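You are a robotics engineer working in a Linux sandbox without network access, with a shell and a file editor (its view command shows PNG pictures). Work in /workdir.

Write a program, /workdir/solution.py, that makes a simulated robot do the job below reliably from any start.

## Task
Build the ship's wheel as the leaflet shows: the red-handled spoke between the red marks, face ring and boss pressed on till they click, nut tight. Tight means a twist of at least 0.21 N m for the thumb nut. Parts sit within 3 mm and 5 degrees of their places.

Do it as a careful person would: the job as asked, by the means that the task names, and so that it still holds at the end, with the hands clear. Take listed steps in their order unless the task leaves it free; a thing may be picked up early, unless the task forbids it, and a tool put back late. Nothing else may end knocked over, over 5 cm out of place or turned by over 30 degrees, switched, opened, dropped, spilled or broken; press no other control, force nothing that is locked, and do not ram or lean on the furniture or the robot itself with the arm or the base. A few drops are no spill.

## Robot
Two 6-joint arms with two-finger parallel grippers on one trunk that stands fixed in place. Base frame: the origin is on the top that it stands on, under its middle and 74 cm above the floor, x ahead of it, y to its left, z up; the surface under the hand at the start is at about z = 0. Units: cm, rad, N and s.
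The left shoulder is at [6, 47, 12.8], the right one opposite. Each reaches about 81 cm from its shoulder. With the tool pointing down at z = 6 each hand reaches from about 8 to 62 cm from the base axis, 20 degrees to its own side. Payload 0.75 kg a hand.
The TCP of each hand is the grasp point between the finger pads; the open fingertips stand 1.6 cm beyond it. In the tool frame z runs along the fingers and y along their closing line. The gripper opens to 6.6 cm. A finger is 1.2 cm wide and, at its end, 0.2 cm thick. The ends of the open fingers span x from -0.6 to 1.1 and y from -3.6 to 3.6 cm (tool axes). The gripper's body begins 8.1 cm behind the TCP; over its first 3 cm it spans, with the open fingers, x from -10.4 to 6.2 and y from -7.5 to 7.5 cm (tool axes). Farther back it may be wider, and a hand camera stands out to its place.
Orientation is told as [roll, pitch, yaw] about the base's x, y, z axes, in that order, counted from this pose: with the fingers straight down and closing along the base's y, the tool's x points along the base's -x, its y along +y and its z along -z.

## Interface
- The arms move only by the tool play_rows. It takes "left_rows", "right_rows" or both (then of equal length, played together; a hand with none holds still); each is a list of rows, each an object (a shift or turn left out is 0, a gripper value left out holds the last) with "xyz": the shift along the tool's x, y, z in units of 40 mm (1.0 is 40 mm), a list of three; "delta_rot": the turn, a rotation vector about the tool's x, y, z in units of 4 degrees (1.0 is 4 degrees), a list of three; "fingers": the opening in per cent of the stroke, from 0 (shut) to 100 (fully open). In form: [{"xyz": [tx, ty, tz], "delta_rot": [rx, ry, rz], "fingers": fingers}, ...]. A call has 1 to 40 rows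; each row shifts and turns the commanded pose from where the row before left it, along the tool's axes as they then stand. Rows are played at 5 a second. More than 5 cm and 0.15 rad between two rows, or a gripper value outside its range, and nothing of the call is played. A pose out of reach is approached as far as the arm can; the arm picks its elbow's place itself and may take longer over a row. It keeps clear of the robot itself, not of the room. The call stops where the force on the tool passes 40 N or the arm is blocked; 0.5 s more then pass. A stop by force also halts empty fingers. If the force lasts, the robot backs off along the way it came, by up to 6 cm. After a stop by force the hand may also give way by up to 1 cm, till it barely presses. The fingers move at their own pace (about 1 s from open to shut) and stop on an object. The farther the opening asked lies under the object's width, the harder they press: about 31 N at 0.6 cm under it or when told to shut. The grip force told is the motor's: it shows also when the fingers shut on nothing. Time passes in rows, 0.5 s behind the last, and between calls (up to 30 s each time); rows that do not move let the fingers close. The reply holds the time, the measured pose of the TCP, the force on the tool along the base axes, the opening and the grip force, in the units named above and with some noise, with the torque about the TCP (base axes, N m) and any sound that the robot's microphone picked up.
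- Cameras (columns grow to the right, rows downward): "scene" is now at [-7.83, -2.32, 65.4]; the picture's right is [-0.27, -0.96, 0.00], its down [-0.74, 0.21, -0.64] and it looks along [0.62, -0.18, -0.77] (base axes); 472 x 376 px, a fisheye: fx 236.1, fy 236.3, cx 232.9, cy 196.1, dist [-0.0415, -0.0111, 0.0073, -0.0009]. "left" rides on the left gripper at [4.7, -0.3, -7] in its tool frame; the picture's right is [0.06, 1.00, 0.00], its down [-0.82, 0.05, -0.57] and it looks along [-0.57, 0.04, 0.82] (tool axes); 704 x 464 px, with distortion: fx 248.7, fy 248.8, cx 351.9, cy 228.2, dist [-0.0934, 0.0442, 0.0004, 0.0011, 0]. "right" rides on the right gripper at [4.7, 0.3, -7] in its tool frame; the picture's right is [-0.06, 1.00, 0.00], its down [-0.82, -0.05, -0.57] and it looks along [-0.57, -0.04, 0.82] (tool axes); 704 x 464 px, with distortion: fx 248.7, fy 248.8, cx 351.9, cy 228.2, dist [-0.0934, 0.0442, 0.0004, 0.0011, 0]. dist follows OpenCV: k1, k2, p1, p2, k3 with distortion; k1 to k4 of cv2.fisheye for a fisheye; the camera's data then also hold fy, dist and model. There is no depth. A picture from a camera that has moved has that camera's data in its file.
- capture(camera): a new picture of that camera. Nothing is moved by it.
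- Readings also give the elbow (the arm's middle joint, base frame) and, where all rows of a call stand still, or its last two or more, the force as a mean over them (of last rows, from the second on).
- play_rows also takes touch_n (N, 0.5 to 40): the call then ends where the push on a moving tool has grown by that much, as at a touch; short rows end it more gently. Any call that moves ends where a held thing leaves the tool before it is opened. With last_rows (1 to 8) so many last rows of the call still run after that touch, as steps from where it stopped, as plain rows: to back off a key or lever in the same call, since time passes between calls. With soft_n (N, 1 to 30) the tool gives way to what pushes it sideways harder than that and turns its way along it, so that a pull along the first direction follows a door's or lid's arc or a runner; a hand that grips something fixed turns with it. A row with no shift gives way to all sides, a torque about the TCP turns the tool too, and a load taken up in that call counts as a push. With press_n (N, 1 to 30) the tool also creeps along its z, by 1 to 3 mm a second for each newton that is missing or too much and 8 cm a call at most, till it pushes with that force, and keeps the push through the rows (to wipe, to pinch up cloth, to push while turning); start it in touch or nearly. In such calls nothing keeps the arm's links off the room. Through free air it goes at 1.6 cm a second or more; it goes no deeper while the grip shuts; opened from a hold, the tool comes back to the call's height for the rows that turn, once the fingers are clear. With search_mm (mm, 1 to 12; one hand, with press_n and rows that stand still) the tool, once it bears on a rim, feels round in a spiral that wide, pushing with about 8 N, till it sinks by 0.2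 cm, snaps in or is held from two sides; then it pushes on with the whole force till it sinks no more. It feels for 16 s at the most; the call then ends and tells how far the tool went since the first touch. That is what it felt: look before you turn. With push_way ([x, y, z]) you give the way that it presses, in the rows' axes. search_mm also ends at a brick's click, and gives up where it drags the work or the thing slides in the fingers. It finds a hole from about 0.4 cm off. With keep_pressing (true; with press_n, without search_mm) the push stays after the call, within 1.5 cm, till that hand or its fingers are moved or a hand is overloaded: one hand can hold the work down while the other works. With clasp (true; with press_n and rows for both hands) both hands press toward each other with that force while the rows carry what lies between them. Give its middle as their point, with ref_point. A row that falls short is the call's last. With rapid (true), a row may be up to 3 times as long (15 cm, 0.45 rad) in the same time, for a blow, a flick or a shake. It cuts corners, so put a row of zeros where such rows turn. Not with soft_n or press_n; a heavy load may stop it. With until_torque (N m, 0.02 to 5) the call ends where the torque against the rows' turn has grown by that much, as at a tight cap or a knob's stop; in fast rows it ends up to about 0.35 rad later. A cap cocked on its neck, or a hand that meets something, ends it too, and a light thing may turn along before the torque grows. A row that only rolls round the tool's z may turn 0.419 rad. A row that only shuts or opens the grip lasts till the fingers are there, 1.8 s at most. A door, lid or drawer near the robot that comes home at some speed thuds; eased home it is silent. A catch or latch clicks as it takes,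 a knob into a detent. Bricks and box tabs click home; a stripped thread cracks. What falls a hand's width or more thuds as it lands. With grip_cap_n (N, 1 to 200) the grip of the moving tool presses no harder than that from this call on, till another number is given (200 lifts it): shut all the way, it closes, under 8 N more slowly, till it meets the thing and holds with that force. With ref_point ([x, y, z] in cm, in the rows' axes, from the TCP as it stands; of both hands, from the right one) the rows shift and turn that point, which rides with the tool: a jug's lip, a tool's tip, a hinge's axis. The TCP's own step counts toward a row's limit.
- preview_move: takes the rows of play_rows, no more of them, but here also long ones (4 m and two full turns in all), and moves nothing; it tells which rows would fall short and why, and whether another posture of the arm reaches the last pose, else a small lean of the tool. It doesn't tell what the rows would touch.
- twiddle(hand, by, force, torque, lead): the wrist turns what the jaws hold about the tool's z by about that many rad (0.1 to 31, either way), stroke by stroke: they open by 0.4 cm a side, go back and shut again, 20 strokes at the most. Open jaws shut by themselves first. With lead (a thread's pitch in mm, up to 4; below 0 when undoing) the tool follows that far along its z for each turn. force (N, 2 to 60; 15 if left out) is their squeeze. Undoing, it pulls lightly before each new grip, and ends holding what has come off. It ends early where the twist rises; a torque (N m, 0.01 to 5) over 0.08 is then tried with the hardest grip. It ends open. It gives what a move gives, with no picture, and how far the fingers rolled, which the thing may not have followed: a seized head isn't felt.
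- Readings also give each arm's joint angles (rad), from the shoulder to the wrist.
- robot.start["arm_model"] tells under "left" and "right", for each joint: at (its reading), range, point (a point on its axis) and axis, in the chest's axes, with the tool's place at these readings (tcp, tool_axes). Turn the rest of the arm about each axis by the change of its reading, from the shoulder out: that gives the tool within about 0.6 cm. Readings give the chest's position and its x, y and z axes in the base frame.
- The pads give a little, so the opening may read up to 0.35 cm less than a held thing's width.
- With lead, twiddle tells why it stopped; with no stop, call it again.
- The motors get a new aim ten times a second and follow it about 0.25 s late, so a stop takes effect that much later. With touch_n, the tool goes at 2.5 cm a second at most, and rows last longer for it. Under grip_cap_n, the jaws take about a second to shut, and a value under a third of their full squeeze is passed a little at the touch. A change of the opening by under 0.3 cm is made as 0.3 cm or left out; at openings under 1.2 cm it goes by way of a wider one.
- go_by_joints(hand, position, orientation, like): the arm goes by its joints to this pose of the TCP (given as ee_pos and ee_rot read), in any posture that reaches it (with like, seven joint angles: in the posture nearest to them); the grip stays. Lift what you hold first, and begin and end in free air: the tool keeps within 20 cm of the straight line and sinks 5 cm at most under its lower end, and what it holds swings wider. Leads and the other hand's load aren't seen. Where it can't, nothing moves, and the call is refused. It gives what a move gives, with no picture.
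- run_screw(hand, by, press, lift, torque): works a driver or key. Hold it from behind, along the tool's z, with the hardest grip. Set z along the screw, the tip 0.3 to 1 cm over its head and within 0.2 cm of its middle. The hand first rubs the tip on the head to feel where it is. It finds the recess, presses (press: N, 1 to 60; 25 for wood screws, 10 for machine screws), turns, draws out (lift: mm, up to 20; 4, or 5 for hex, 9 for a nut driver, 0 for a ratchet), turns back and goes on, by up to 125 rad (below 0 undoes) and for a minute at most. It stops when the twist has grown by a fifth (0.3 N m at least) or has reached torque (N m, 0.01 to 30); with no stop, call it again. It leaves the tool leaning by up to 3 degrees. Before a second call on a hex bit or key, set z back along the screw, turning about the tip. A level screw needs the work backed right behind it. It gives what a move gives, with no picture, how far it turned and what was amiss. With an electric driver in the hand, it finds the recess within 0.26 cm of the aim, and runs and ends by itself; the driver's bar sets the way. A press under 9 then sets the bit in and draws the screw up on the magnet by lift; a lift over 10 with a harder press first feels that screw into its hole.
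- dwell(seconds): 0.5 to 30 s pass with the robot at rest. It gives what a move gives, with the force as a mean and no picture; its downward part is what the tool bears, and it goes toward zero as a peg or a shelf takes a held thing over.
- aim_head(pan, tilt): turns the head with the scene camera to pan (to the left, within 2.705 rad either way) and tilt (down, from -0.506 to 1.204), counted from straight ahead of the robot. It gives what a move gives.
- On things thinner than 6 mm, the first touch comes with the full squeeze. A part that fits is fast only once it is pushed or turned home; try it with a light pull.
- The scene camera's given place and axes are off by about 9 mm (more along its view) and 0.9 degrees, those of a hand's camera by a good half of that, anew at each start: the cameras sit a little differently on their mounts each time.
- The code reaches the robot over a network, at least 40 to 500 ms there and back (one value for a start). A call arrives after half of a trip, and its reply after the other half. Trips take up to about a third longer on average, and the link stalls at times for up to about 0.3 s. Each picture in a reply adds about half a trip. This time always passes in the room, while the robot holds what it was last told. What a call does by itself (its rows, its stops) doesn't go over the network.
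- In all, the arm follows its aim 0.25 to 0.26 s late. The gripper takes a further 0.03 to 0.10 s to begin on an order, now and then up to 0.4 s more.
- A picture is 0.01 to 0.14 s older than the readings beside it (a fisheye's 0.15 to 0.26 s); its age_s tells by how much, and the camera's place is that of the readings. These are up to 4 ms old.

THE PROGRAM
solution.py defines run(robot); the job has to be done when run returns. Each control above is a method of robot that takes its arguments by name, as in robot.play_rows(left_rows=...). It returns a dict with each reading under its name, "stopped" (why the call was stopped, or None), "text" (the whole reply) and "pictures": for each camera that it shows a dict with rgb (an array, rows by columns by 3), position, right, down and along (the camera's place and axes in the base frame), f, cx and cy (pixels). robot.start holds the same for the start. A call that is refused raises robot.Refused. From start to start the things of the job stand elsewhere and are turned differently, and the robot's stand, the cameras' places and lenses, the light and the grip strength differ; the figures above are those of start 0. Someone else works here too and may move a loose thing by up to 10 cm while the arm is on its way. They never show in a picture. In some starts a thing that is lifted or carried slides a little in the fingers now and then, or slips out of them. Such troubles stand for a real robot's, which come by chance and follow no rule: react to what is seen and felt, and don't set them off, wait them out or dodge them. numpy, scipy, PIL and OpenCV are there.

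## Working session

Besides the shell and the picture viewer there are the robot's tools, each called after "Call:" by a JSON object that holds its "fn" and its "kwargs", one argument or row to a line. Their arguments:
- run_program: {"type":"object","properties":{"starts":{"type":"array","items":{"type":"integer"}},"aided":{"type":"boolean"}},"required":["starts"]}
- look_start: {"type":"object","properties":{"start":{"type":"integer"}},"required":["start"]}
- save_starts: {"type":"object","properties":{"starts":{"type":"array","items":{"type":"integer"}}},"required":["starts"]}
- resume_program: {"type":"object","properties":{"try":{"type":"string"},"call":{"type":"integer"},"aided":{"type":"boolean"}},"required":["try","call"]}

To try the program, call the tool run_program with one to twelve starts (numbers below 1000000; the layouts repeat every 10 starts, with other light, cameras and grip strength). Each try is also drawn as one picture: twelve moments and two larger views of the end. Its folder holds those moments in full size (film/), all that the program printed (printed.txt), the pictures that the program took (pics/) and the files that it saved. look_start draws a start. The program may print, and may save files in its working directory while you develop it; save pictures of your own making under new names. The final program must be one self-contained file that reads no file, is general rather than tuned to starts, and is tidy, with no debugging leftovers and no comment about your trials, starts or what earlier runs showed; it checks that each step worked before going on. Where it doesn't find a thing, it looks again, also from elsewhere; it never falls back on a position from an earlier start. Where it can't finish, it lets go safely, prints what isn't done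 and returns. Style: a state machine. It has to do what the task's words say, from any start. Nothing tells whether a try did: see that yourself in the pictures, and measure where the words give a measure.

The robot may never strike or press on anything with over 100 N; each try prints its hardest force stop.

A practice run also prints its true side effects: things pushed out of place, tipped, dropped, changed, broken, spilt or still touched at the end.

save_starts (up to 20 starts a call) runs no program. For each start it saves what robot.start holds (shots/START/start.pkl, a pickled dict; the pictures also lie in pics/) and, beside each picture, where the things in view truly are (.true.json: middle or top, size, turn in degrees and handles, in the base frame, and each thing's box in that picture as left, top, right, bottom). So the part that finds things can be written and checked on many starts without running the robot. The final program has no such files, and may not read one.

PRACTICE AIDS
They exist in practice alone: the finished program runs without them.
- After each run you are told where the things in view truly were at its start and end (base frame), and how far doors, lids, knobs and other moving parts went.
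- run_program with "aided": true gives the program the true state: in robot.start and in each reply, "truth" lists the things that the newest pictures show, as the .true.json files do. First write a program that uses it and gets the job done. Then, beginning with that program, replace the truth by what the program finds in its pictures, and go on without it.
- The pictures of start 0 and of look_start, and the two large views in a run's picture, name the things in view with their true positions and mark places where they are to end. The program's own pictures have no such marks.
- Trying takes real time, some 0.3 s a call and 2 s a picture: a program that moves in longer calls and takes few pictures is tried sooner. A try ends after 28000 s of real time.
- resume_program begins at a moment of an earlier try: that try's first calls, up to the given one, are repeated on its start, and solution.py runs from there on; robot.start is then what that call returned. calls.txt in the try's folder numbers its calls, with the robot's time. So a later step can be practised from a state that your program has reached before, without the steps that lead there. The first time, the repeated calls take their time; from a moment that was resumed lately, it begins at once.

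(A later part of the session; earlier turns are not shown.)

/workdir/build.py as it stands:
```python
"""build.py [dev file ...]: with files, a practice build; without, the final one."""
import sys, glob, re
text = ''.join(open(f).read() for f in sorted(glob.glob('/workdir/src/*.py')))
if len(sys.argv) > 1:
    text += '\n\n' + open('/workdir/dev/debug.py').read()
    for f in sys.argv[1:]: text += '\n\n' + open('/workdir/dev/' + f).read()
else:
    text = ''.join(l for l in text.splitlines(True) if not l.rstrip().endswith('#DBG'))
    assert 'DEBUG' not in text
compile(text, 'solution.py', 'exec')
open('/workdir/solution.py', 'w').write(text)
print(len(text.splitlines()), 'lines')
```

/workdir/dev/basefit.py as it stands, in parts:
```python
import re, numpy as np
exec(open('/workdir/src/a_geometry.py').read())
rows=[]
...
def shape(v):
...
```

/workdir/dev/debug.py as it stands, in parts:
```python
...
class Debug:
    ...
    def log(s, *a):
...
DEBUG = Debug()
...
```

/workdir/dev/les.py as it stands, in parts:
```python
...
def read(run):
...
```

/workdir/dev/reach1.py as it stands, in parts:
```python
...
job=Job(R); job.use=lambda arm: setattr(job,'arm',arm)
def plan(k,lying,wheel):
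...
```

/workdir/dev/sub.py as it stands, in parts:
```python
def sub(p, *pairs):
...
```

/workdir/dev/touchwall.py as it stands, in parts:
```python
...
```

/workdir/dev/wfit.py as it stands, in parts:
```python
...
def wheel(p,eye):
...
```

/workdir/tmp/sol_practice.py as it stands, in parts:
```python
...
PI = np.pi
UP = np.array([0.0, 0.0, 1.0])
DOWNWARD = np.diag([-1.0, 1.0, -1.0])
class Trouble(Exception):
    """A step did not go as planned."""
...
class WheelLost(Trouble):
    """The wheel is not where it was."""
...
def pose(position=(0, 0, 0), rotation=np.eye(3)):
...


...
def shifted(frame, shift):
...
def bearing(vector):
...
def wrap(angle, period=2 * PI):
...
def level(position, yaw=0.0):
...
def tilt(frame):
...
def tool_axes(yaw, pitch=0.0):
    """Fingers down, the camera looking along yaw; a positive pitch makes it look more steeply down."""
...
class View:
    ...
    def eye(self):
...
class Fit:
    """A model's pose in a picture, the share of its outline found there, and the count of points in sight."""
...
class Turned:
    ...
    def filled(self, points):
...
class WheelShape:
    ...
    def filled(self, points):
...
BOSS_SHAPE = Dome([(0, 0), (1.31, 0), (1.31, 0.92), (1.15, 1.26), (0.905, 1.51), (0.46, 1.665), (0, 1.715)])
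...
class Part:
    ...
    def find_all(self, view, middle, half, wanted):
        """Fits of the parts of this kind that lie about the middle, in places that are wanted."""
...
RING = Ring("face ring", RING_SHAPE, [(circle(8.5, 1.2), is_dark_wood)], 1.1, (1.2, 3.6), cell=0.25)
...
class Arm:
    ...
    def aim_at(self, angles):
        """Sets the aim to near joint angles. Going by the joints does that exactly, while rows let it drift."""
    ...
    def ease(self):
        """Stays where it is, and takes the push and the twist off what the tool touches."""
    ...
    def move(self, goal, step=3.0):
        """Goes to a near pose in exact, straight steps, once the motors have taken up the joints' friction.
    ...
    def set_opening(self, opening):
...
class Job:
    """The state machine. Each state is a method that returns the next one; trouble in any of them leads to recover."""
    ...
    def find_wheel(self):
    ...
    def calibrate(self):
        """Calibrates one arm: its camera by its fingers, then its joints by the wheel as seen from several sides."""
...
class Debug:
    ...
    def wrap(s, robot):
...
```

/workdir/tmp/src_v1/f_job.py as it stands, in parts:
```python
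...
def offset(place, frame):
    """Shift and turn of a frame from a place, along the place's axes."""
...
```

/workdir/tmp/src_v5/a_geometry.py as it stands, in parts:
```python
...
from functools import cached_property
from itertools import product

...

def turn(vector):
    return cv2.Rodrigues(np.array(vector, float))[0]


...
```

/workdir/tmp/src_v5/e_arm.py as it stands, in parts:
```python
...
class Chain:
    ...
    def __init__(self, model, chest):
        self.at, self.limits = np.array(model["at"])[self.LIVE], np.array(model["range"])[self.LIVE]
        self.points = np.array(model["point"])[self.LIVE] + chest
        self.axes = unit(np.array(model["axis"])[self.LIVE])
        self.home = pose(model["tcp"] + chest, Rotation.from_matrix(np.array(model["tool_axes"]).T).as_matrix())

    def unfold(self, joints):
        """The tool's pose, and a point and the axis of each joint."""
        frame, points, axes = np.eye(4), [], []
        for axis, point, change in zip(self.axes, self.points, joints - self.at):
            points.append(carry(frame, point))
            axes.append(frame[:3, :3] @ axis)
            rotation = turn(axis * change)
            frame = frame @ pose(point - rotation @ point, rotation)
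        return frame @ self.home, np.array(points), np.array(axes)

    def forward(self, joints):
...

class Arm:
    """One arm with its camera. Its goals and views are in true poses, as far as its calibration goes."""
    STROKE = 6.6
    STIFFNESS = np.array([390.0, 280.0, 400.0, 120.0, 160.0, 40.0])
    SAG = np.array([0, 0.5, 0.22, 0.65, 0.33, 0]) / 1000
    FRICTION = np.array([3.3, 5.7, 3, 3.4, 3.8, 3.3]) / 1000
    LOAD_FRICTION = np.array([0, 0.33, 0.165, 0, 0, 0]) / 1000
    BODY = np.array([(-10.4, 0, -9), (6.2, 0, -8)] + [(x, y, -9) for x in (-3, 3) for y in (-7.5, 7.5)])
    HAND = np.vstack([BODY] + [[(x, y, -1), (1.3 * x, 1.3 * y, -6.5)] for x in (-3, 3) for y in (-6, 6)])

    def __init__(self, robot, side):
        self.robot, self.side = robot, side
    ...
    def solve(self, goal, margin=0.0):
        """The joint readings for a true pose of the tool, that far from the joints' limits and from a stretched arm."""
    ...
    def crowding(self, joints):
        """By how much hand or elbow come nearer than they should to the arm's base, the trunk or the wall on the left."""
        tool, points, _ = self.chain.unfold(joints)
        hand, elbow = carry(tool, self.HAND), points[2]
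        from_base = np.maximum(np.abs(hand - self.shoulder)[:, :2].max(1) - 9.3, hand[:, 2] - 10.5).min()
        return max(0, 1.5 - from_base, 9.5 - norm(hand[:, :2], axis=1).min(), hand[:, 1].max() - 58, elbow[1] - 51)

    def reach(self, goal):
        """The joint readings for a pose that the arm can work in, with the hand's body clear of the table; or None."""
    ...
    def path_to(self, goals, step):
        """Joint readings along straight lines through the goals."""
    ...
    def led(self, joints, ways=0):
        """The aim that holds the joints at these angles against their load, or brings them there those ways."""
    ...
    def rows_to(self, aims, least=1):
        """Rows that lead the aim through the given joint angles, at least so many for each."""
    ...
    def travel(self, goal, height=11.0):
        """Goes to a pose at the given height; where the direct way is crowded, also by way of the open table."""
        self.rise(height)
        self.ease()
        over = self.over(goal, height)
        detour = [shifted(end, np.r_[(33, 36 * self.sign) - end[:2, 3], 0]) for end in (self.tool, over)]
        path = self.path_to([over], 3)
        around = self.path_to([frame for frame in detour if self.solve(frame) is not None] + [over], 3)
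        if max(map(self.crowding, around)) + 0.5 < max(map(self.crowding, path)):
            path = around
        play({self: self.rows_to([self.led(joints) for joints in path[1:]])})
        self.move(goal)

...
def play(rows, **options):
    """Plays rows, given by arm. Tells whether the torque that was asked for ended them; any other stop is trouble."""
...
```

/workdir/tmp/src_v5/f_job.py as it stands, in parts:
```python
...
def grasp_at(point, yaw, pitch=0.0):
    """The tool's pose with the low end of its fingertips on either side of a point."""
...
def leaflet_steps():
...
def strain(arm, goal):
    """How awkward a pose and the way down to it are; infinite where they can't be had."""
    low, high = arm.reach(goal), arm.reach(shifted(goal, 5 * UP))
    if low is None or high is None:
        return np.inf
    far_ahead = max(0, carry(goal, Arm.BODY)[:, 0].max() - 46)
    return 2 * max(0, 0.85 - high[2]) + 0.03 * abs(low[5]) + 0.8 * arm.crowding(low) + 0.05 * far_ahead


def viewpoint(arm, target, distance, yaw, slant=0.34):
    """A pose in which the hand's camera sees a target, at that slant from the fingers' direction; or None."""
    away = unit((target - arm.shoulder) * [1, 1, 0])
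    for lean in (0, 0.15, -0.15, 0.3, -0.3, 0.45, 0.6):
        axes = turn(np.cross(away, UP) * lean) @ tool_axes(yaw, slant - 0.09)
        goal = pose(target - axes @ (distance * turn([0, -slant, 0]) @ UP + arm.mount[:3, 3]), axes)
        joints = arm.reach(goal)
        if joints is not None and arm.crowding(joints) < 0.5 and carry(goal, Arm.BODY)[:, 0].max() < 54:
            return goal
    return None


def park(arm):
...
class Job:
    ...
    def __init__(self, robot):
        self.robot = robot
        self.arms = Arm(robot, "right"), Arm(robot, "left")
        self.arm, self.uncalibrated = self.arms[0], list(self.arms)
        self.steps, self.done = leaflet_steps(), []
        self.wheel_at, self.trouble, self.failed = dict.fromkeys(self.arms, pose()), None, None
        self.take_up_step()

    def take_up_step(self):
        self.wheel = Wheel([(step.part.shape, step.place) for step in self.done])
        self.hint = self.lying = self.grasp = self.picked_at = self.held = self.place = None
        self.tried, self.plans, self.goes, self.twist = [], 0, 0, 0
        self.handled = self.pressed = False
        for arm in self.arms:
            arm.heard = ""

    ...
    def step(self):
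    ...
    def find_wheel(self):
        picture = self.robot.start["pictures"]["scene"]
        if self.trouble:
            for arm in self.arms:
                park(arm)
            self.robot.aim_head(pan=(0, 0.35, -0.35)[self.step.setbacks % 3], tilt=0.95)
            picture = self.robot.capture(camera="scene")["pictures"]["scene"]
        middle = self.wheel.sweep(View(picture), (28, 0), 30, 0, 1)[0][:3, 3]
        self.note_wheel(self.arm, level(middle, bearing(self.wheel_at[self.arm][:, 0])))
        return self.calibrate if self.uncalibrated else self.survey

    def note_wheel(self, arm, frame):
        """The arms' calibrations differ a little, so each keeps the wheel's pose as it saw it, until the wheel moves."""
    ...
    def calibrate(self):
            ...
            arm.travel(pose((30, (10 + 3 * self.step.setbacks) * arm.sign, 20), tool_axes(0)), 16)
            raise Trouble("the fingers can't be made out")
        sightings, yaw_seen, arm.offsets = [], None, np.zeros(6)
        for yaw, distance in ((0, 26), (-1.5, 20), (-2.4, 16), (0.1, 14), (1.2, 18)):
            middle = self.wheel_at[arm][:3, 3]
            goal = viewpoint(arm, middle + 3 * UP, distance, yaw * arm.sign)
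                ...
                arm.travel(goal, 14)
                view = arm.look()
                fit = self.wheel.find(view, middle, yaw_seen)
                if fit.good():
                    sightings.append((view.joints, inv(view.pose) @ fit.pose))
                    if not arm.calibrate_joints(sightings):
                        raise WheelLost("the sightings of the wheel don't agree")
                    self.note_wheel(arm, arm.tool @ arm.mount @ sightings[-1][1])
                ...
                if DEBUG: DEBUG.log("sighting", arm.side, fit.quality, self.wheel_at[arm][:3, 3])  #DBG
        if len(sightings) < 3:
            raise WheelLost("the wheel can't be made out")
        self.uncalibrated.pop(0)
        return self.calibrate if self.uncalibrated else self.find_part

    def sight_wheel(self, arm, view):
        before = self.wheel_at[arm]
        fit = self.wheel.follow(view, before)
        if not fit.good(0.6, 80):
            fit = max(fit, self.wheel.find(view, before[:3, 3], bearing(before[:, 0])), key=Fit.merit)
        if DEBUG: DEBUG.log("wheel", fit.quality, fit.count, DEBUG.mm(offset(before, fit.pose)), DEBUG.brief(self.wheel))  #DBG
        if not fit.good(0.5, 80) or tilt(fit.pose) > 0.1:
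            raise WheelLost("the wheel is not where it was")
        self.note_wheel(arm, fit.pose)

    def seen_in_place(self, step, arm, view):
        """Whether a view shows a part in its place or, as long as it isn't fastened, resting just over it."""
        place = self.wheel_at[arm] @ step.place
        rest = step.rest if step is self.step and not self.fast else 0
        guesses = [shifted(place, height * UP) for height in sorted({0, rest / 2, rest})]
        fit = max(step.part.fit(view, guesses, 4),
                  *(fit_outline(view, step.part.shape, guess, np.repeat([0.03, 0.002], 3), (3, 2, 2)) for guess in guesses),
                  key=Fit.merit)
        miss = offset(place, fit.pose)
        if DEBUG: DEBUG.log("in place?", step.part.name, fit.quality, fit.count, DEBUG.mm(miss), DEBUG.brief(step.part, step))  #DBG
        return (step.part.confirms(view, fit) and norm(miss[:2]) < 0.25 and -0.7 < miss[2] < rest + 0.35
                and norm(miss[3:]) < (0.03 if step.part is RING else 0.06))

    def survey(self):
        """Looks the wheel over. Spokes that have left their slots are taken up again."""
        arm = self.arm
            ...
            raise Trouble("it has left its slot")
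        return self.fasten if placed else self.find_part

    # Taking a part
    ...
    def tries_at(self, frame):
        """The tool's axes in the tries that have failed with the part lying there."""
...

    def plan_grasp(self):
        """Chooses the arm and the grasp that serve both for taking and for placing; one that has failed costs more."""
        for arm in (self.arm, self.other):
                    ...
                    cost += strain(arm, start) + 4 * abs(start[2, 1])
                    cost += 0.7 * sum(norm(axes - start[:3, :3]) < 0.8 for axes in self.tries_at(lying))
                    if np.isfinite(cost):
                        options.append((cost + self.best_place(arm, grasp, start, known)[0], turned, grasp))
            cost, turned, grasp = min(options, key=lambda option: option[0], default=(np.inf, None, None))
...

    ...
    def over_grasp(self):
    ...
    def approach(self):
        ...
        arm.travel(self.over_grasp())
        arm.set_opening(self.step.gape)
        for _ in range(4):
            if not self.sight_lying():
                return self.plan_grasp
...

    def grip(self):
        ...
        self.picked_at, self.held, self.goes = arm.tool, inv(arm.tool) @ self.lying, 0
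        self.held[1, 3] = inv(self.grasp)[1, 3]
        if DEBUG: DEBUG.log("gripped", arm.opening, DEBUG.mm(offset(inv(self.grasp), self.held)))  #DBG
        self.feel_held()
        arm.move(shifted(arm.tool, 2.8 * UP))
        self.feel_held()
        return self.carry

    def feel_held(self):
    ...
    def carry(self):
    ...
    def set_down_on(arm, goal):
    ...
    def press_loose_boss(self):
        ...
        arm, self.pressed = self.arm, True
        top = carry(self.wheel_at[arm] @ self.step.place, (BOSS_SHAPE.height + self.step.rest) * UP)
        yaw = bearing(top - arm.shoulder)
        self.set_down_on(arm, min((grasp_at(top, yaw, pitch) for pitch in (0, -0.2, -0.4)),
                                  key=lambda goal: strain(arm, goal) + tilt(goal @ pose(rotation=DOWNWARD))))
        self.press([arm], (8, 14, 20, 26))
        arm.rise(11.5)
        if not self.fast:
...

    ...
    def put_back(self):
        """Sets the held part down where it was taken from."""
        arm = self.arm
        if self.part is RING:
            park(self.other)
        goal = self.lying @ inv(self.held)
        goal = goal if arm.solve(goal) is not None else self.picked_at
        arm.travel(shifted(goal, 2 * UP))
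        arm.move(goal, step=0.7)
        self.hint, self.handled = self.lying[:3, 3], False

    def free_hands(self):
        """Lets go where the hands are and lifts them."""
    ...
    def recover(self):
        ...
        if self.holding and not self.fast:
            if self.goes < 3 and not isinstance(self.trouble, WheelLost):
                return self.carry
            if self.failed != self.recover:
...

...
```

Call:
{"fn": "run_program", "kwargs": {
  "starts": [50],
  "aided": true
}}

```text
start 50: the program crashed; ended at 3 s after 3 calls; force stops 0; side effects: none; picture: runs/033_start50/film.png
truly, at the start (base frame, cm): wheel back middle [21.1, -0.9, 3.1], turned 152.0 degrees; red handled spoke middle [30.1, 30.9, 2.3], turned -87.0 degrees; spoke middle [30.3, 27.1, 2.3], turned -87.0 degrees; spoke middle [30.5, 23.3, 2.3], turned -87.0 degrees; spoke middle [29.2, 49.8, 2.3], turned -87.0 degrees; spoke middle [29.4, 46.1, 2.3], turned -87.0 degrees; spoke middle [29.5, 42.3, 2.3], turned -87.0 degrees; spoke middle [29.7, 38.5, 2.3], turned -87.0 degrees; spoke middle [29.9, 34.7, 2.3], turned -87.0 degrees; hub plate middle [28.6, -31.7, 1.4], turned -88.0 degrees; face ring middle [27.1, -30.9, 2.2], turned 16.0 degrees; thumb nut middle [33.8, -47.0, 1.4], turned -88.0 degrees; red boss middle [24.9, -49.0, 1.8], turned 179.0 degrees; wheel parts board middle [28.8, -35.7, 0.8], turned -88.0 degrees; leaflet middle [55.0, -2.3, 13.3], turned -91.0 degrees; wheel parts board middle [29.3, 36.6, 1.3], turned -87.0 degrees
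truly, at the end (base frame, cm): wheel back middle [21.1, -0.9, 3.1], turned 152.0 degrees; red handled spoke middle [30.1, 30.9, 2.3], turned -87.0 degrees; spoke middle [30.3, 27.1, 2.3], turned -87.0 degrees; spoke middle [30.5, 23.3, 2.3], turned -87.0 degrees; spoke middle [29.2, 49.8, 2.3], turned -87.0 degrees; spoke middle [29.4, 46.1, 2.3], turned -87.0 degrees; spoke middle [29.5, 42.3, 2.3], turned -87.0 degrees; spoke middle [29.7, 38.5, 2.3], turned -87.0 degrees; spoke middle [29.9, 34.7, 2.3], turned -87.0 degrees; hub plate middle [28.6, -31.7, 1.4], turned -88.0 degrees; face ring middle [27.1, -30.9, 2.2], turned 16.0 degrees; thumb nut middle [33.8, -47.0, 1.4], turned -88.0 degrees; red boss middle [24.9, -49.0, 1.8], turned 179.0 degrees; wheel parts board middle [28.8, -35.7, 0.8], turned -88.0 degrees; leaflet middle [55.0, -2.3, 13.3], turned -91.0 degrees; wheel parts board middle [29.3, 36.6, 1.3], turned -87.0 degrees
Traceback (most recent call last):
  File "solution.py", line 1760, in run
    job.find_wheel(); job.calibrate()
                      ~~~~~~~~~~~~~^^
  File "solution.py", line 1209, in calibrate
    self.use(arm)
    ~~~~~~~~^^^^^
  File "solution.py", line 1185, in use
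    park(self.other)
    ~~~~^^^^^^^^^^^^
  File "solution.py", line 1123, in park
    arm.travel(pose((26, 33 * arm.sign, 20), tool_axes(0)), 16)
    ~~~~~~~~~~^^^^^^^^^^^^^^^^^^^^^^^^^^^^^^^^^^^^^^^^^^^^^^^^^
  File "solution.py", line 1030, in travel
    self.move(goal)
    ~~~~~~~~~^^^^^^
  File "solution.py", line 1005, in move
    if DEBUG: DEBUG.step(self, joints, change)  #DBG
              ~~~~~~~~~~^^^^^^^^^^^^^^^^^^^^^^
  File "solution.py", line 1734, in step
    print(s.robot.n, arm.side[0], (change * 1000).round(0), ((arm.joints - goal) * 1000).round(0), (10 * difference(arm.chain.forward(arm.joints), arm.chain.forward(goal))[:3]).round(1), '|', *goal.round(3), s.job.arm.opening, s.now, file=s.les, flush=True)
                                                                                                                                                                                                                ^^^^^
AttributeError: 'Debug' object has no attribute 'job'
```

```bash
cd /workdir; sed -i 's/job.find_wheel(); job.calibrate()/DEBUG.state(job, job.calibrate); job.find_wheel(); job.calibrate()/' dev/touchwall.py; python3 build.py touchwall.py
```

```text
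1772 lines
```

Call:
{"fn": "run_program", "kwargs": {
  "starts": [50],
  "aided": true
}}

```text
start 50: the program ran to its end; ended at 98 s after 86 calls; force stops 0; side effects: none; picture: runs/034_start50/film.png
truly, at the start (base frame, cm): wheel back middle [21.1, -0.9, 3.1], turned 152.0 degrees; red handled spoke middle [30.1, 30.9, 2.3], turned -87.0 degrees; spoke middle [30.3, 27.1, 2.3], turned -87.0 degrees; spoke middle [30.5, 23.3, 2.3], turned -87.0 degrees; spoke middle [29.2, 49.8, 2.3], turned -87.0 degrees; spoke middle [29.4, 46.1, 2.3], turned -87.0 degrees; spoke middle [29.5, 42.3, 2.3], turned -87.0 degrees; spoke middle [29.7, 38.5, 2.3], turned -87.0 degrees; spoke middle [29.9, 34.7, 2.3], turned -87.0 degrees; hub plate middle [28.6, -31.7, 1.4], turned -88.0 degrees; face ring middle [27.1, -30.9, 2.2], turned 16.0 degrees; thumb nut middle [33.8, -47.0, 1.4], turned -88.0 degrees; red boss middle [24.9, -49.0, 1.8], turned 179.0 degrees; wheel parts board middle [28.8, -35.7, 0.8], turned -88.0 degrees; leaflet middle [55.0, -2.3, 13.3], turned -91.0 degrees; wheel parts board middle [29.3, 36.6, 1.3], turned -87.0 degrees
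truly, at the end (base frame, cm): wheel back middle [21.1, -0.9, 3.1], turned 152.0 degrees; red handled spoke middle [30.1, 30.9, 2.3], turned -87.0 degrees; spoke middle [30.3, 27.1, 2.3], turned -87.0 degrees; spoke middle [30.5, 23.3, 2.3], turned -87.0 degrees; spoke middle [29.2, 49.8, 2.3], turned -87.0 degrees; spoke middle [29.4, 46.1, 2.3], turned -87.0 degrees; spoke middle [29.5, 42.3, 2.3], turned -87.0 degrees; spoke middle [29.7, 38.5, 2.3], turned -87.0 degrees; spoke middle [29.9, 34.7, 2.3], turned -87.0 degrees; hub plate middle [28.6, -31.7, 1.4], turned -88.0 degrees; face ring middle [27.1, -30.9, 2.2], turned 16.0 degrees; thumb nut middle [33.8, -47.0, 1.4], turned -88.0 degrees; red boss middle [24.9, -49.0, 1.8], turned 179.0 degrees; wheel parts board middle [28.8, -35.7, 0.8], turned -88.0 degrees; wheel parts board middle [29.3, 36.6, 1.3], turned -87.0 degrees; leaflet middle [55.0, -2.3, 13.3], turned -91.0 degrees
[36.01 55.24 15.  ] 0.01 [6.9, -3.2, -0.1]
[36.   55.63 15.03] 0.02 [6.6, -2.8, -1.0]
[36.02 55.99 15.01] 0.06 [6.3, -3.3, -0.3]
[35.96 56.48 15.07] -0.03 [6.5, -2.7, -1.1]
[35.95 56.89 14.95] -0.04 [3.9, -2.0, 2.2]
[35.98 57.26 15.03] -0.01 [2.1, -1.7, 0.6]
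[36.04 57.63 15.06] 0.02 [6.5, -2.5, -0.5]
[35.99 58.07 15.01] -0.02 [7.1, -3.3, -0.7]
[35.96 58.43 15.04] 0.02 [6.8, -2.6, -1.3]
[35.98 58.85 14.91] 0.0 [5.0, -1.6, 0.7]
[35.99 59.24 15.01] 0.01 [0.0, -0.2, -1.0]
[35.96 59.67 15.02] -0.02 [0.3, -1.8, -0.1]
[35.89 59.95 15.04] 0.1 [3.4, -4.9, -0.5]
[35.89 59.95 15.04] 0.49 [1.8, -11.7, 2.3]
[35.92 59.94 14.89] 0.9 [-13.1, -18.0, 6.3]
```

```bash
cd /workdir; export OMP_NUM_THREADS=1 OPENBLAS_NUM_THREADS=1; cat dev/sub.py; cat > tmp/ed1.py <<'E'
exec(open('/workdir/dev/sub.py').read())
sub('src/e_arm.py',
('''        """By how much hand or elbow come nearer than they should to the arm's base, the trunk or the wall on the left."""
        tool, points, _ = self.chain.unfold(joints)
        hand, elbow = carry(tool, self.HAND), points[2]
        from_base = np.maximum(np.abs(hand - self.shoulder)[:, :2].max(1) - 9.3, hand[:, 2] - 10.5).min()
        return max(0, 1.5 - from_base, 9.5 - norm(hand[:, :2], axis=1).min(), hand[:, 1].max() - 58, elbow[1] - 51)
''','''        """By how much hand or elbow come nearer than they should to the arm's base, the trunk or the wall on the left."""
        tool, points, axes = self.chain.unfold(joints)
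        hand, elbow_tip = carry(tool, self.HAND), points[2] - 0.2 * np.cross(axes[1], points[2] - self.shoulder)
        from_base = np.maximum(np.abs(hand - self.shoulder)[:, :2].max(1) - 9.3, hand[:, 2] - 10.5).min()
        from_wall = self.WALL - max(hand[:, 1].max(), elbow_tip[1] + 6)
        return max(0, 1.5 - from_base, 9.5 - norm(hand[:, :2], axis=1).min(), 5 - 2 * from_wall)
'''),
('''    STROKE = 6.6
''','''    STROKE, WALL = 6.6, 60.0
'''),
('''        play({self: self.rows_to([self.led(joints) for joints in path[1:]])})
''','''        if DEBUG: DEBUG.path(self, path)  #DBG
        play({self: self.rows_to([self.led(joints) for joints in path[1:]])})
'''),
('''class Arm:
''','''def finger_points(opening):
    """Points all over the fingers' last 4 cm, in the tool's frame and with a little room around them."""
    back, across, outward, side = np.meshgrid(np.arange(5), (0, 0.5, 1), (0, 0.5, 1), (1, -1))
    x = -0.3 - 0.36 * back + across * (1.25 + 0.56 * back)
    y = side * (opening / 2 + outward * (0.35 + 0.44 * back))
    return np.c_[x.ravel(), y.ravel(), 1.6 - back.ravel()]


class Arm:
'''))
sub('src/f_job.py',
('''    far_ahead = max(0, carry(goal, Arm.BODY)[:, 0].max() - 46)
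    return 2 * max(0, 0.85 - high[2]) + 0.03 * abs(low[5]) + 0.8 * arm.crowding(low) + 0.05 * far_ahead
''','''    crowding = max(arm.crowding(low), arm.crowding(arm.solve(arm.over(goal, 11))))
    far_ahead = max(0, carry(goal, Arm.BODY)[:, 0].max() - 46)
    cost = 2 * max(0, 0.85 - high[2]) + 0.03 * abs(low[5]) + 0.8 * crowding + 0.05 * far_ahead
    return cost if crowding < 2.5 else np.inf
'''),
('arm.travel(pose((26, 33 * arm.sign, 20), tool_axes(0)), 16)','arm.travel(pose((30, 35 * arm.sign, 20), tool_axes(0)), 16)'))
s=open('/workdir/dev/debug.py').read()
s+='''
def _path(arm, path):
    c = [arm.crowding(j) for j in path]
    if max(c) > .5: DEBUG.log('CROWDED', arm.side, round(max(c), 1), np.argmax(c), len(c), arm.chain.forward(path[np.argmax(c)])[:3, 3].round(), path[np.argmax(c)])
DEBUG.path = _path
'''
open('/workdir/dev/debug.py','w').write(s)
E
python3 tmp/ed1.py; python3 build.py full.py; cat > dev/blk.py <<'E'
exec(open('/workdir/dev/reach1.py').read().split("if __name__")[0])
arm=job.arms[1]
print('contact',arm.crowding(np.array([0.431, -0.606, 2.594, -0.269, 0.86, 0.658])))
def gap(j):
    t,p,a=arm.chain.unfold(j); return round(54-(p[2]-.2*np.cross(a[1],p[2]-p[1]))[1],1), round(60-carry(t,arm.HAND)[:,1].max(),1)
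for p in ((26,33),(28,35),(30,35),(30,37),(32,36)): print(p,gap(arm.solve(pose((*p,20),tool_axes(0)))))
for t in job.LOOKOUTS:
    a=job.arms[int(t[1]>0)]; g=viewpoint(a,t,30,0,.2); print(t, None if g is None else (g[:3,3],g[:3,2]))
look=viewpoint(arm,job.LOOKOUTS[0],30,0,.2)
W=level((24.1,-7.7,0),np.radians(147+90))
for x,y in ((29.2,51.5),(29.2,49.8),(29.6,42.3),(30,34),(30,23),(27,40)):
  for k in (1,2,5):
    r=plan(k,level((x-2.55,y,2.3),np.radians(3)),W)
    if r is None: print(x,y,k,None); continue
    arm.joints=arm.solve(look)
    over=arm.over(job.over_grasp(),11)
    path = arm.path_to([over], 3)
    print(x,y,k,r[2],r[3],r[4],np.min([gap(j) for j in path],0))
E
time python3 dev/blk.py
```

```text
def sub(p, *pairs):
    p='/workdir/'+p; s=open(p).read()
    for a,b in pairs:
        assert s.count(a)==1,(p,a,s.count(a))
        s=s.replace(a,b)
    open(p,'w').write(s)
1778 lines
contact 5.881379223367745
(26, 33) (np.float64(0.4), np.float64(19.2))
(28, 35) (np.float64(1.8), np.float64(17.2))
(30, 35) (np.float64(2.9), np.float64(17.2))
(30, 37) (np.float64(3.2), np.float64(15.2))
(32, 36) (np.float64(4.0), np.float64(16.2))
[33. 36.  2.] (array([34.24, 36.29, 24.37]), array([-0.11,  0.  , -0.99]))
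[ 33. -36.   2.] (array([ 34.24, -36.29,  24.37]), array([-0.11,  0.  , -0.99]))
[33. 12.  2.] (array([34.24, 12.29, 24.37]), array([-0.11,  0.  , -0.99]))
[ 33. -12.   2.] (array([ 34.24, -12.29,  24.37]), array([-0.11,  0.  , -0.99]))
[43. 36.  2.] (array([41.03, 37.24, 24.29]), array([ 0.03, -0.04, -1.  ]))
[ 43. -36.   2.] (array([ 41.03, -37.24,  24.29]), array([ 0.03,  0.04, -1.  ]))
[43. 12.  2.] (array([41.81, 14.59, 24.23]), array([-0.  , -0.1 , -0.99]))
[ 43. -12.   2.] (array([ 41.81, -14.59,  24.23]), array([-0.  ,  0.1 , -0.99]))
[22. 36.  2.] (array([25.99, 34.4 , 23.99]), array([-0.23,  0.08, -0.97]))
[ 22. -36.   2.] (array([ 23.24, -36.29,  24.37]), array([-0.11,  0.  , -0.99]))
[22. 12.  2.] (array([23.24, 12.29, 24.37]), array([-0.11,  0.  , -0.99]))
[ 22. -12.   2.] (array([ 23.24, -12.29,  24.37]), array([-0.11,  0.  , -0.99]))
29.2 51.5 1 [ 0.42  0.29 -0.86] -0.09 0.04 [2.4 2.9]
29.2 51.5 2 [ 0.42  0.29 -0.86] -0.09 0.04 [2.4 2.9]
29.2 51.5 5 [-0.16  0.28 -0.94] -3.04 0.05 [5.2 2.8]
29.2 49.8 1 [ 0.43  0.02 -0.9 ] 0.05 0.05 [4.8 2.4]
29.2 49.8 2 [ 0.43  0.02 -0.9 ] 0.05 0.04 [4.8 2.4]
29.2 49.8 5 [ 0.  0. -1.] 0.05 0.59 [5.2 2.2]
29.6 42.3 1 [ 0.44 -0.11 -0.89] 0.12 0.05 [2.8 8.7]
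29.6 42.3 2 [ 0.44 -0.11 -0.89] 0.12 0.05 [2.8 8.7]
29.6 42.3 5 [ 0.  0. -1.] -3.09 0.06 [4.3 9.6]
30 34 1 None
30 34 2 [ 0.01 -0.15 -0.99] 0.05 1.64 [ 2.8 15.9]
30 34 5 [ 0.  0. -1.] -3.09 0.06 [ 2.7 15.3]
30 23 1 [ 0.43  0.02 -0.9 ] 0.05 0.05 [ 2.4 15.9]
30 23 2 [ 0.43  0.02 -0.9 ] 0.05 0.04 [ 2.4 15.9]
30 23 5 [ 0.  0. -1.] -3.09 0.06 [ 4.6 15.9]
27 40 1 [ 0.31 -0.27 -0.91] 0.14 0.41 [4.  9.7]
27 40 2 [ 0.16 -0.14 -0.98] 0.07 1.02 [ 2.4 11. ]
27 40 5 [-0.15 -0.01 -0.99] -3.09 0.06 [ 3.7 11.6]
real	3m22.156s
user	3m21.657s
sys	0m0.224s
```

```bash
cd /workdir; export OMP_NUM_THREADS=1 OPENBLAS_NUM_THREADS=1; cat > dev/touchwall.py <<'E'
def run(robot):
    job = Job(DEBUG.wrap(robot)); arm = job.arms[1]; job.uncalibrated = [arm]
    DEBUG.state(job, job.calibrate); job.find_wheel(); job.calibrate()
    def gap(j):
        t,p,a=arm.chain.unfold(j+arm.offsets); return 54-(p[2]-.2*np.cross(a[1],p[2]-p[1]))[1]
    from scipy.optimize import brentq
    for yaw in (.4, .75, 1.1):
        def J(q): return np.array([yaw, q, 1.55 - q * 1.1, 0, 1.3, 0])
        q0 = brentq(lambda q: gap(J(q)) - 1.5, -1.2, .3)
        arm.travel(arm.chain.forward(J(q0) + arm.offsets), 16)
        out = []
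        for g in np.arange(1.0, -4, -.4):
            q = brentq(lambda q: gap(J(q)) - g, -1.5, .3)
            try: arm.aim_at(arm.led(J(q), np.array([0, -1, 1, 0, 0, 0])))
            except Trouble as e: out.append(str(e)); break
            out.append((round(float(g), 1), round(float(gap(arm.joints)), 2)))
            if gap(arm.joints) - g > .35: break
        print(yaw, round(q, 2), out[-5:])
        arm.aim_at(arm.led(J(q0 + .1)))
E
python3 build.py touchwall.py
```

```text
1793 lines
```

Call:
{"fn": "run_program", "kwargs": {
  "starts": [50],
  "aided": true
}}

```text
start 50: the program ran to its end; ended at 106 s after 92 calls; force stops 0; side effects: none; picture: runs/035_start50/film.png
truly, at the start (base frame, cm): wheel back middle [21.1, -0.9, 3.1], turned 152.0 degrees; red handled spoke middle [30.1, 30.9, 2.3], turned -87.0 degrees; spoke middle [30.3, 27.1, 2.3], turned -87.0 degrees; spoke middle [30.5, 23.3, 2.3], turned -87.0 degrees; spoke middle [29.2, 49.8, 2.3], turned -87.0 degrees; spoke middle [29.4, 46.1, 2.3], turned -87.0 degrees; spoke middle [29.5, 42.3, 2.3], turned -87.0 degrees; spoke middle [29.7, 38.5, 2.3], turned -87.0 degrees; spoke middle [29.9, 34.7, 2.3], turned -87.0 degrees; hub plate middle [28.6, -31.7, 1.4], turned -88.0 degrees; face ring middle [27.1, -30.9, 2.2], turned 16.0 degrees; thumb nut middle [33.8, -47.0, 1.4], turned -88.0 degrees; red boss middle [24.9, -49.0, 1.8], turned 179.0 degrees; wheel parts board middle [28.8, -35.7, 0.8], turned -88.0 degrees; leaflet middle [55.0, -2.3, 13.3], turned -91.0 degrees; wheel parts board middle [29.3, 36.6, 1.3], turned -87.0 degrees
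truly, at the end (base frame, cm): wheel back middle [21.1, -0.9, 3.1], turned 152.0 degrees; red handled spoke middle [30.1, 30.9, 2.3], turned -87.0 degrees; spoke middle [30.3, 27.1, 2.3], turned -87.0 degrees; spoke middle [30.5, 23.3, 2.3], turned -87.0 degrees; spoke middle [29.2, 49.8, 2.3], turned -87.0 degrees; spoke middle [29.4, 46.1, 2.3], turned -87.0 degrees; spoke middle [29.5, 42.3, 2.3], turned -87.0 degrees; spoke middle [29.7, 38.5, 2.3], turned -87.0 degrees; spoke middle [29.9, 34.7, 2.3], turned -87.0 degrees; hub plate middle [28.6, -31.7, 1.4], turned -88.0 degrees; face ring middle [27.1, -30.9, 2.2], turned 16.0 degrees; thumb nut middle [33.8, -47.0, 1.4], turned -88.0 degrees; red boss middle [24.9, -49.0, 1.8], turned 179.0 degrees; wheel parts board middle [28.8, -35.7, 0.8], turned -88.0 degrees; wheel parts board middle [29.3, 36.6, 1.3], turned -87.0 degrees; leaflet middle [55.0, -2.3, 13.3], turned -91.0 degrees
0.4 -0.72 [(0.6, 0.46), (0.2, 0.07), (-0.2, -0.24), (-0.6, -0.3), (-1.0, -0.24)]
0.75 -0.47 [(-1.0, -1.11), (-1.4, -1.53), (-1.8, -1.94), (-2.2, -1.95), (-2.6, -1.94)]
1.1 -0.4 [(-2.2, -2.38), (-2.6, -2.79), (-3.0, -3.04), (-3.4, -3.45), (-3.8, -3.45)]
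```

```bash
cd /workdir; export OMP_NUM_THREADS=1 OPENBLAS_NUM_THREADS=1; cat > tmp/ed2.py <<'E'
exec(open('/workdir/dev/sub.py').read())
sub('src/e_arm.py',
('''        tool, points, axes = self.chain.unfold(joints)
        hand, elbow_tip''','''        tool, points, axes = self.chain.unfold(joints + self.offsets)
        hand, elbow_tip'''),
('elbow_tip[1] + 6)','elbow_tip[1] + 6 * abs(axes[1, 1]))'))
sub('src/f_job.py',('pose((30, 35 * arm.sign, 20)','pose((29, 34 * arm.sign, 20)'))
E
python3 tmp/ed2.py; python3 build.py full.py; cat > dev/blk.py <<'E'
exec(open('/workdir/dev/reach1.py').read().split("if __name__")[0])
import cProfile,pstats
arm=job.arms[1]
def gap(j):
    t,p,a=arm.chain.unfold(j); return round(60-6*abs(a[1,1])-(p[2]-.2*np.cross(a[1],p[2]-p[1]))[1],1), round(60-carry(t,arm.HAND)[:,1].max(),1)
for p in ((26,33),(29,34),(30,35)): print(p,gap(arm.solve(pose((*p,20),tool_axes(0)))))
W=level((24.1,-7.7,0),np.radians(147+90))
cProfile.run('print(plan(1,level((27.5,34,2.3),.05),W))','/workdir/tmp/prof'); pstats.Stats('/workdir/tmp/prof').sort_stats('cumtime').print_stats(14)
E
time python3 dev/blk.py | cut -c1-150
```

```text
1778 lines
(26, 33) (np.float64(1.5), np.float64(19.2))
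(29, 34) (np.float64(3.1), np.float64(18.2))
(30, 35) (np.float64(3.6), np.float64(17.2))
('l', np.float64(0.04), array([ 0.28,  0.3 , -0.91]), np.float64(-0.04), np.float64(0.41), array([ 0.06, -0.29, -0.96]), array([ 8.61, 43.82, 43.12]))
Fri Dec 25 11:49:55 2026    /workdir/tmp/prof

         3710747 function calls (3710738 primitive calls) in 18.335 seconds

   Ordered by: cumulative time
   List reduced from 194 to 14 due to restriction <14>

   ncalls  tottime  percall  cumtime  percall filename:lineno(function)
        1    0.000    0.000   18.335   18.335 {built-in method builtins.exec}
        1    0.000    0.000   18.335   18.335 <string>:1(<module>)
        1    0.000    0.000   18.334   18.334 <string>:6(plan)
      174    0.004    0.000   18.250    0.105 <string>:1110(strain)
        1    0.002    0.002   17.987   17.987 <string>:1348(plan_grasp)
      474    0.006    0.000   17.969    0.038 <string>:906(solve)
      474    0.205    0.000   17.941    0.038 <string>:766(inverse)
      348    0.002    0.000   15.983    0.046 <string>:923(reach)
       47    0.010    0.000   13.460    0.286 <string>:1336(best_place)
    18126    2.893    0.000   11.933    0.001 <string>:749(unfold)
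     8918    0.161    0.000    7.652    0.001 <string>:762(jacobian)
   109479    0.251    0.000    6.138    0.000 <string>:43(turn)
     8918    0.032    0.000    5.818    0.001 <string>:759(forward)
   109479    5.730    0.000    5.730    0.000 {Rodrigues}


real	0m19.285s
user	0m19.147s
sys	0m0.112s
```

```bash
cd /workdir; export OMP_NUM_THREADS=1 OPENBLAS_NUM_THREADS=1; cat > tmp/ed3.py <<'E'
exec(open('/workdir/dev/sub.py').read())
sub('src/a_geometry.py',
('from itertools import product','from itertools import accumulate, product'),
('''def turn(vector):
    return cv2.Rodrigues(np.array(vector, float))[0]
''','''def crossing(vector):
    """The matrix that takes the cross product with a vector."""
    x, y, z = vector
    return np.array([[0, -z, y], [z, 0, -x], [-y, x, 0]])


def turn(vector):
    angle = norm(vector) + 1e-12
    cross = crossing(vector) / angle
    return np.eye(3) + np.sin(angle) * cross + (1 - np.cos(angle)) * cross @ cross
'''))
sub('src/e_arm.py',
('''        self.home = pose(''','''        self.twists = np.array([pose(np.cross(point, axis), crossing(axis)) @ np.eye(4) - np.diag([0, 0, 0, 1])
                                for point, axis in zip(self.points, self.axes)])
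        self.home = pose('''.replace(' @ np.eye(4)','')),
('''        frame, points, axes = np.eye(4), [], []
        for axis, point, change in zip(self.axes, self.points, joints - self.at):
            points.append(carry(frame, point))
            axes.append(frame[:3, :3] @ axis)
            rotation = turn(axis * change)
            frame = frame @ pose(point - rotation @ point, rotation)
        return frame @ self.home, np.array(points), np.array(axes)
''','''        changes = (joints - self.at)[:, None, None]
        swings = np.eye(4) + np.sin(changes) * self.twists + (1 - np.cos(changes)) * self.twists @ self.twists
        links = np.array(list(accumulate(swings, np.matmul)))
        points, axes = (np.einsum("kij,kj->ki", links[:, :3, :3], vectors) for vectors in (self.points, self.axes))
        return links[-1] @ self.home, points + links[:, :3, 3], axes
'''))
E
cat > tmp/cmp.py <<'E'
exec(open('/workdir/dev/reach1.py').read().split("if __name__")[0])
a=job.arms[1]; r=a.chain.unfold(np.array([.3,-.4,1.2,.5,1.1,-2.])); print(np.r_[r[0].ravel(),r[1].ravel(),r[2].ravel()]@np.arange(52), turn([.1,.2,-.3]).sum(), turn((0,0,0)).sum())
t=time.time(); print(plan(1,level((27.5,34,2.3),.05),level((24.1,-7.7,0),np.radians(147+90))), time.time()-t)
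E
python3 tmp/cmp.py; python3 tmp/ed3.py; python3 build.py full.py; python3 tmp/cmp.py; python3 dev/blk.py | tail -18 | cut -c1-150
```

```text
16330.979424244912 2.792438595205584 3.0
('l', np.float64(0.04), array([ 0.28,  0.3 , -0.91]), np.float64(-0.04), np.float64(0.41), array([ 0.06, -0.29, -0.96]), array([ 8.61, 43.82, 43.12])) 16.422882318496704
1786 lines
16330.979424244912 2.792438595205597 3.0
('l', np.float64(0.04), array([ 0.28,  0.3 , -0.91]), np.float64(-0.04), np.float64(0.41), array([ 0.06, -0.29, -0.96]), array([ 8.61, 43.82, 43.12])) 5.2816150188446045

   ncalls  tottime  percall  cumtime  percall filename:lineno(function)
        1    0.000    0.000    5.115    5.115 {built-in method builtins.exec}
        1    0.000    0.000    5.115    5.115 <string>:1(<module>)
        1    0.000    0.000    5.114    5.114 <string>:6(plan)
      174    0.003    0.000    5.059    0.029 <string>:1118(strain)
        1    0.001    0.001    5.020    5.020 <string>:1356(plan_grasp)
      474    0.004    0.000    4.984    0.011 <string>:914(solve)
      474    0.133    0.000    4.966    0.010 <string>:774(inverse)
      348    0.001    0.000    4.510    0.013 <string>:931(reach)
       47    0.006    0.000    3.908    0.083 <string>:1344(best_place)
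     8918    0.072    0.000    1.734    0.000 <string>:770(jacobian)
     8918    0.078    0.000    1.733    0.000 <string>:75(difference)
     8918    0.413    0.000    1.433    0.000 <string>:59(turn_vector)
    18126    0.789    0.000    1.328    0.000 <string>:759(unfold)
```

```bash
cd /workdir; export OMP_NUM_THREADS=1 OPENBLAS_NUM_THREADS=1; cat > tmp/ed4.py <<'E'
exec(open('/workdir/dev/sub.py').read())
sub('src/f_job.py',
('''        self.wheel_at, self.trouble, self.failed = dict.fromkeys(self.arms, pose()), None, None
''','''        self.wheel_at, self.wheel_home, self.slides = dict.fromkeys(self.arms, pose()), None, 0
        self.trouble = self.failed = None
'''),
('''        self.hint = self.lying = self.grasp = self.picked_at = self.held = self.place = None
        self.tried, self.plans, self.goes, self.twist = [], 0, 0, 0
        self.handled = self.pressed = False
''','''        self.hint = self.lying = self.origin = self.grasp = self.picked_at = self.held = self.place = None
        self.tried, self.plans, self.goes, self.twist = [], 0, 0, 0
        self.handled = self.astray = self.pressed = False
'''),
('''        self.note_wheel(self.arm, level(middle, bearing(self.wheel_at[self.arm][:, 0])))
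''','''        self.note_wheel(self.arm, level(middle, bearing(self.wheel_at[self.arm][:, 0])))
        if self.wheel_home is None:
            self.wheel_home = middle
'''),
('''        if len(sightings) < 3:
            raise WheelLost("the wheel can't be made out")
        self.uncalibrated.pop(0)
        return self.calibrate if self.uncalibrated else self.find_part
''','''        if len(sightings) < 3:
            self.uncalibrated.reverse()
            raise WheelLost("the wheel can't be made out")
        self.uncalibrated.remove(arm)
        return self.make_room

    def make_room(self):
        """A wheel that has been shifted is slid back by its stud to where it lay, so that the handles have room."""
        arm = self.arm
        way = (self.wheel_home - self.wheel_at[arm][:3, 3]) * [1, 1, 0]
        if norm(way) > 4 and self.slides < 2 and len(self.done) <= 8 and not self.handled:
            stud = carry(self.wheel_at[arm], 4.5 * UP)
            goal = easiest(arm, upright_grasps(arm, stud), way)
            if goal is not None:
                self.slides += 1
                arm.set_opening(3.5)
                arm.travel(shifted(goal, 4 * UP))
                self.sight_wheel(arm, arm.look())
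                arm.move(shifted(goal, carry(self.wheel_at[arm], 4.5 * UP) - stud), step=1.2)
                arm.set_opening(0)
                if not 0.35 < arm.opening < 1.1:
                    raise WheelLost("the wheel's stud is not in the fingers")
                arm.move(shifted(arm.tool, way), step=1.2)
                self.note_wheel(arm, shifted(self.wheel_at[arm], way))
                arm.ease()
                arm.set_opening(3.5)
                return self.survey
        return self.calibrate if self.uncalibrated else self.find_part
'''),
('''                view = arm.look()
                self.sight_wheel(arm, view)
                unseen =''','''                view = arm.look()
                self.astray = self.part is RING and self.handled and not placed and self.ring_astray(view)
                if self.astray:
                    return self.find_part
                self.sight_wheel(arm, view)
                unseen ='''),
('''        return self.fasten if placed else self.find_part
''','''        return self.fasten if placed else self.make_room
'''),
('''    def survey(self):
''','''    def ring_astray(self, view):
        """Whether the ring lies across the wheel, off its pins. It then hides the wheel and has to be taken off."""
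        place = self.wheel_at[self.arm] @ self.step.place
        fits = RING.find_all(view, place[:3, 3], 22, lambda frame: norm((frame - place)[:3, 3]) < 22)
        if not fits:
            return False
        frame = max(fits, key=Fit.merit).pose
        miss, self.hint = offset(place, frame), frame[:3, 3]
        if DEBUG: DEBUG.log("astray?", DEBUG.mm(miss), DEBUG.brief(RING))  #DBG
        return norm(miss[:2]) > 0.6 or norm([*miss[3:5], wrap(miss[5], PI / 2)]) > 0.06

    def survey(self):
'''),
('''                    cost += 0.7 * sum(norm(axes - start[:3, :3]) < 0.8 for axes in self.tries_at(lying))
''','''                    cost += 0.7 * sum(norm(axes - start[:3, :3]) < 0.8 for axes in self.tries_at(lying))
                    cost += 30 * self.obstruction(arm, start, self.step.width + 1)
'''),
('''    def plan_grasp(self):
''','''    def obstruction(self, arm, tool, opening):
        """The share of the open fingers that the wheel would be in the way of."""
        return self.wheel.shape.filled(carry(inv(self.wheel_at[arm]) @ tool, finger_points(opening))).mean()

    def plan_grasp(self):
'''),
('''        arm.set_opening(self.step.gape)
        for _ in range(4):
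''','''        cramped = self.obstruction(arm, self.lying @ self.grasp, self.step.gape)
        arm.set_opening(self.step.width + 1 if cramped else self.step.gape)
        for _ in range(4):
'''),
('''        self.held[1, 3] = inv(self.grasp)[1, 3]
''','''        self.held[1, 3] = inv(self.grasp)[1, 3]
        if self.origin is None:
            self.origin = self.lying
'''),
('''        self.feel_held()
        return self.carry
''','''        self.feel_held()
        return self.set_aside if self.astray else self.carry
'''),
('''        top = carry(self.wheel_at[arm] @ self.step.place, (BOSS_SHAPE.height + self.step.rest) * UP)
        yaw = bearing(top - arm.shoulder)
        self.set_down_on(arm, min((grasp_at(top, yaw, pitch) for pitch in (0, -0.2, -0.4)),
                                  key=lambda goal: strain(arm, goal) + tilt(goal @ pose(rotation=DOWNWARD))))
''','''        top = carry(self.wheel_at[arm] @ self.step.place, (BOSS_SHAPE.height + self.step.rest) * UP)
        goal = easiest(arm, upright_grasps(arm, top))
        if goal is None:
            raise Trouble("it is out of reach")
        self.set_down_on(arm, goal)
'''),
('''        """Sets the held part down where it was taken from."""
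        arm = self.arm
        if self.part is RING:
            park(self.other)
        goal = self.lying @ inv(self.held)
        goal = goal if arm.solve(goal) is not None else self.picked_at
        arm.travel(shifted(goal, 2 * UP))
        arm.move(goal, step=0.7)
        self.hint, self.handled = self.lying[:3, 3], False
''','''        """Sets the held part down where it lay at first or, failing that, where it was last taken from."""
        arm = self.arm
        if self.part is RING:
            park(self.other)
        goal = easiest(arm, [self.origin @ level((0, 0, 0), angle) @ inv(self.held) for angle in self.step.turns])
        goal = self.picked_at if goal is None else goal
        arm.travel(shifted(goal, 2 * UP))
        arm.move(goal, step=0.7)
        self.hint, self.handled, self.astray = (goal @ self.held)[:3, 3], False, False

    def set_aside(self):
        self.put_back()
        self.free_hands()
        return self.survey
'''),
('''            if self.goes < 3 and not isinstance(self.trouble, WheelLost):
''','''            if self.goes < 3 and not self.astray and not isinstance(self.trouble, WheelLost):
'''),
('''def viewpoint(''','''def upright_grasps(arm, point):
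    """Poses with the fingertips at a point, facing away from the shoulder and leaning ever more."""
    return [grasp_at(point, bearing(point - arm.shoulder), pitch) for pitch in (0, -0.2, 0.2, -0.4)]


def easiest(arm, goals, way=(0, 0, 0)):
    """The least awkward of some poses, also once shifted that way; the first ones are preferred. None if none will do."""
    costs = [max(strain(arm, goal), strain(arm, shifted(goal, way))) + 0.1 * rank for rank, goal in enumerate(goals)]
    return goals[np.argmin(costs)] if np.isfinite(min(costs)) else None


def viewpoint('''))
E
python3 tmp/ed4.py; python3 build.py full.py; cat > dev/feas.py <<'E'
exec(open('/workdir/dev/reach1.py').read().split("if __name__")[0])
import sys
rng=np.random.default_rng(int(sys.argv[1]))
for i in range(40):
    W=level((rng.uniform(19,37),rng.uniform(-4,11),0),rng.uniform(-PI,PI))
    far=int(np.argmin([ (W@s.place)[1,3] for s in leaflet_steps()[:8]]))
    k=(far+rng.integers(-1,2))%8
    L=level((rng.uniform(27,40)-2.55,rng.uniform(20,51),2.3),rng.uniform(-.2,.2))
    r=plan(k,L,W)
    if r is None or r[4]+r[1]>1.2 or r[0]!='l': print(W[:2,3],round(bearing((W@leaflet_steps()[k].place)[:,0]),1),L[:2,3],r and r[:6])
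E
(timeout 550 python3 dev/feas.py 1 > tmp/f1.txt &  timeout 550 python3 dev/feas.py 2 > tmp/f2.txt; wait); cat tmp/f1.txt tmp/f2.txt | sed 's/np.float64//g; s/array//g'
```

```text
1852 lines
```

```bash
cd /workdir; export OMP_NUM_THREADS=1 OPENBLAS_NUM_THREADS=1; sed -i 's/r\[4\]+r\[1\]>1.2/r[4]+r[1]>.7/' dev/feas.py; echo 'print("done")' >> dev/feas.py; (timeout 500 python3 -u dev/feas.py 3 > tmp/f1.txt &  timeout 500 python3 -u dev/feas.py 4 > tmp/f2.txt; wait); cat tmp/f1.txt tmp/f2.txt | sed 's/np.float64//g; s/array//g'
```

```text
[37.   -1.85] -2.1 [25.14 38.24] ('l', (0.29), ([ 0.,  0., -1.]), (-0.13), (0.97), ([ 0.25, -0.15, -0.96]))
done
done
```

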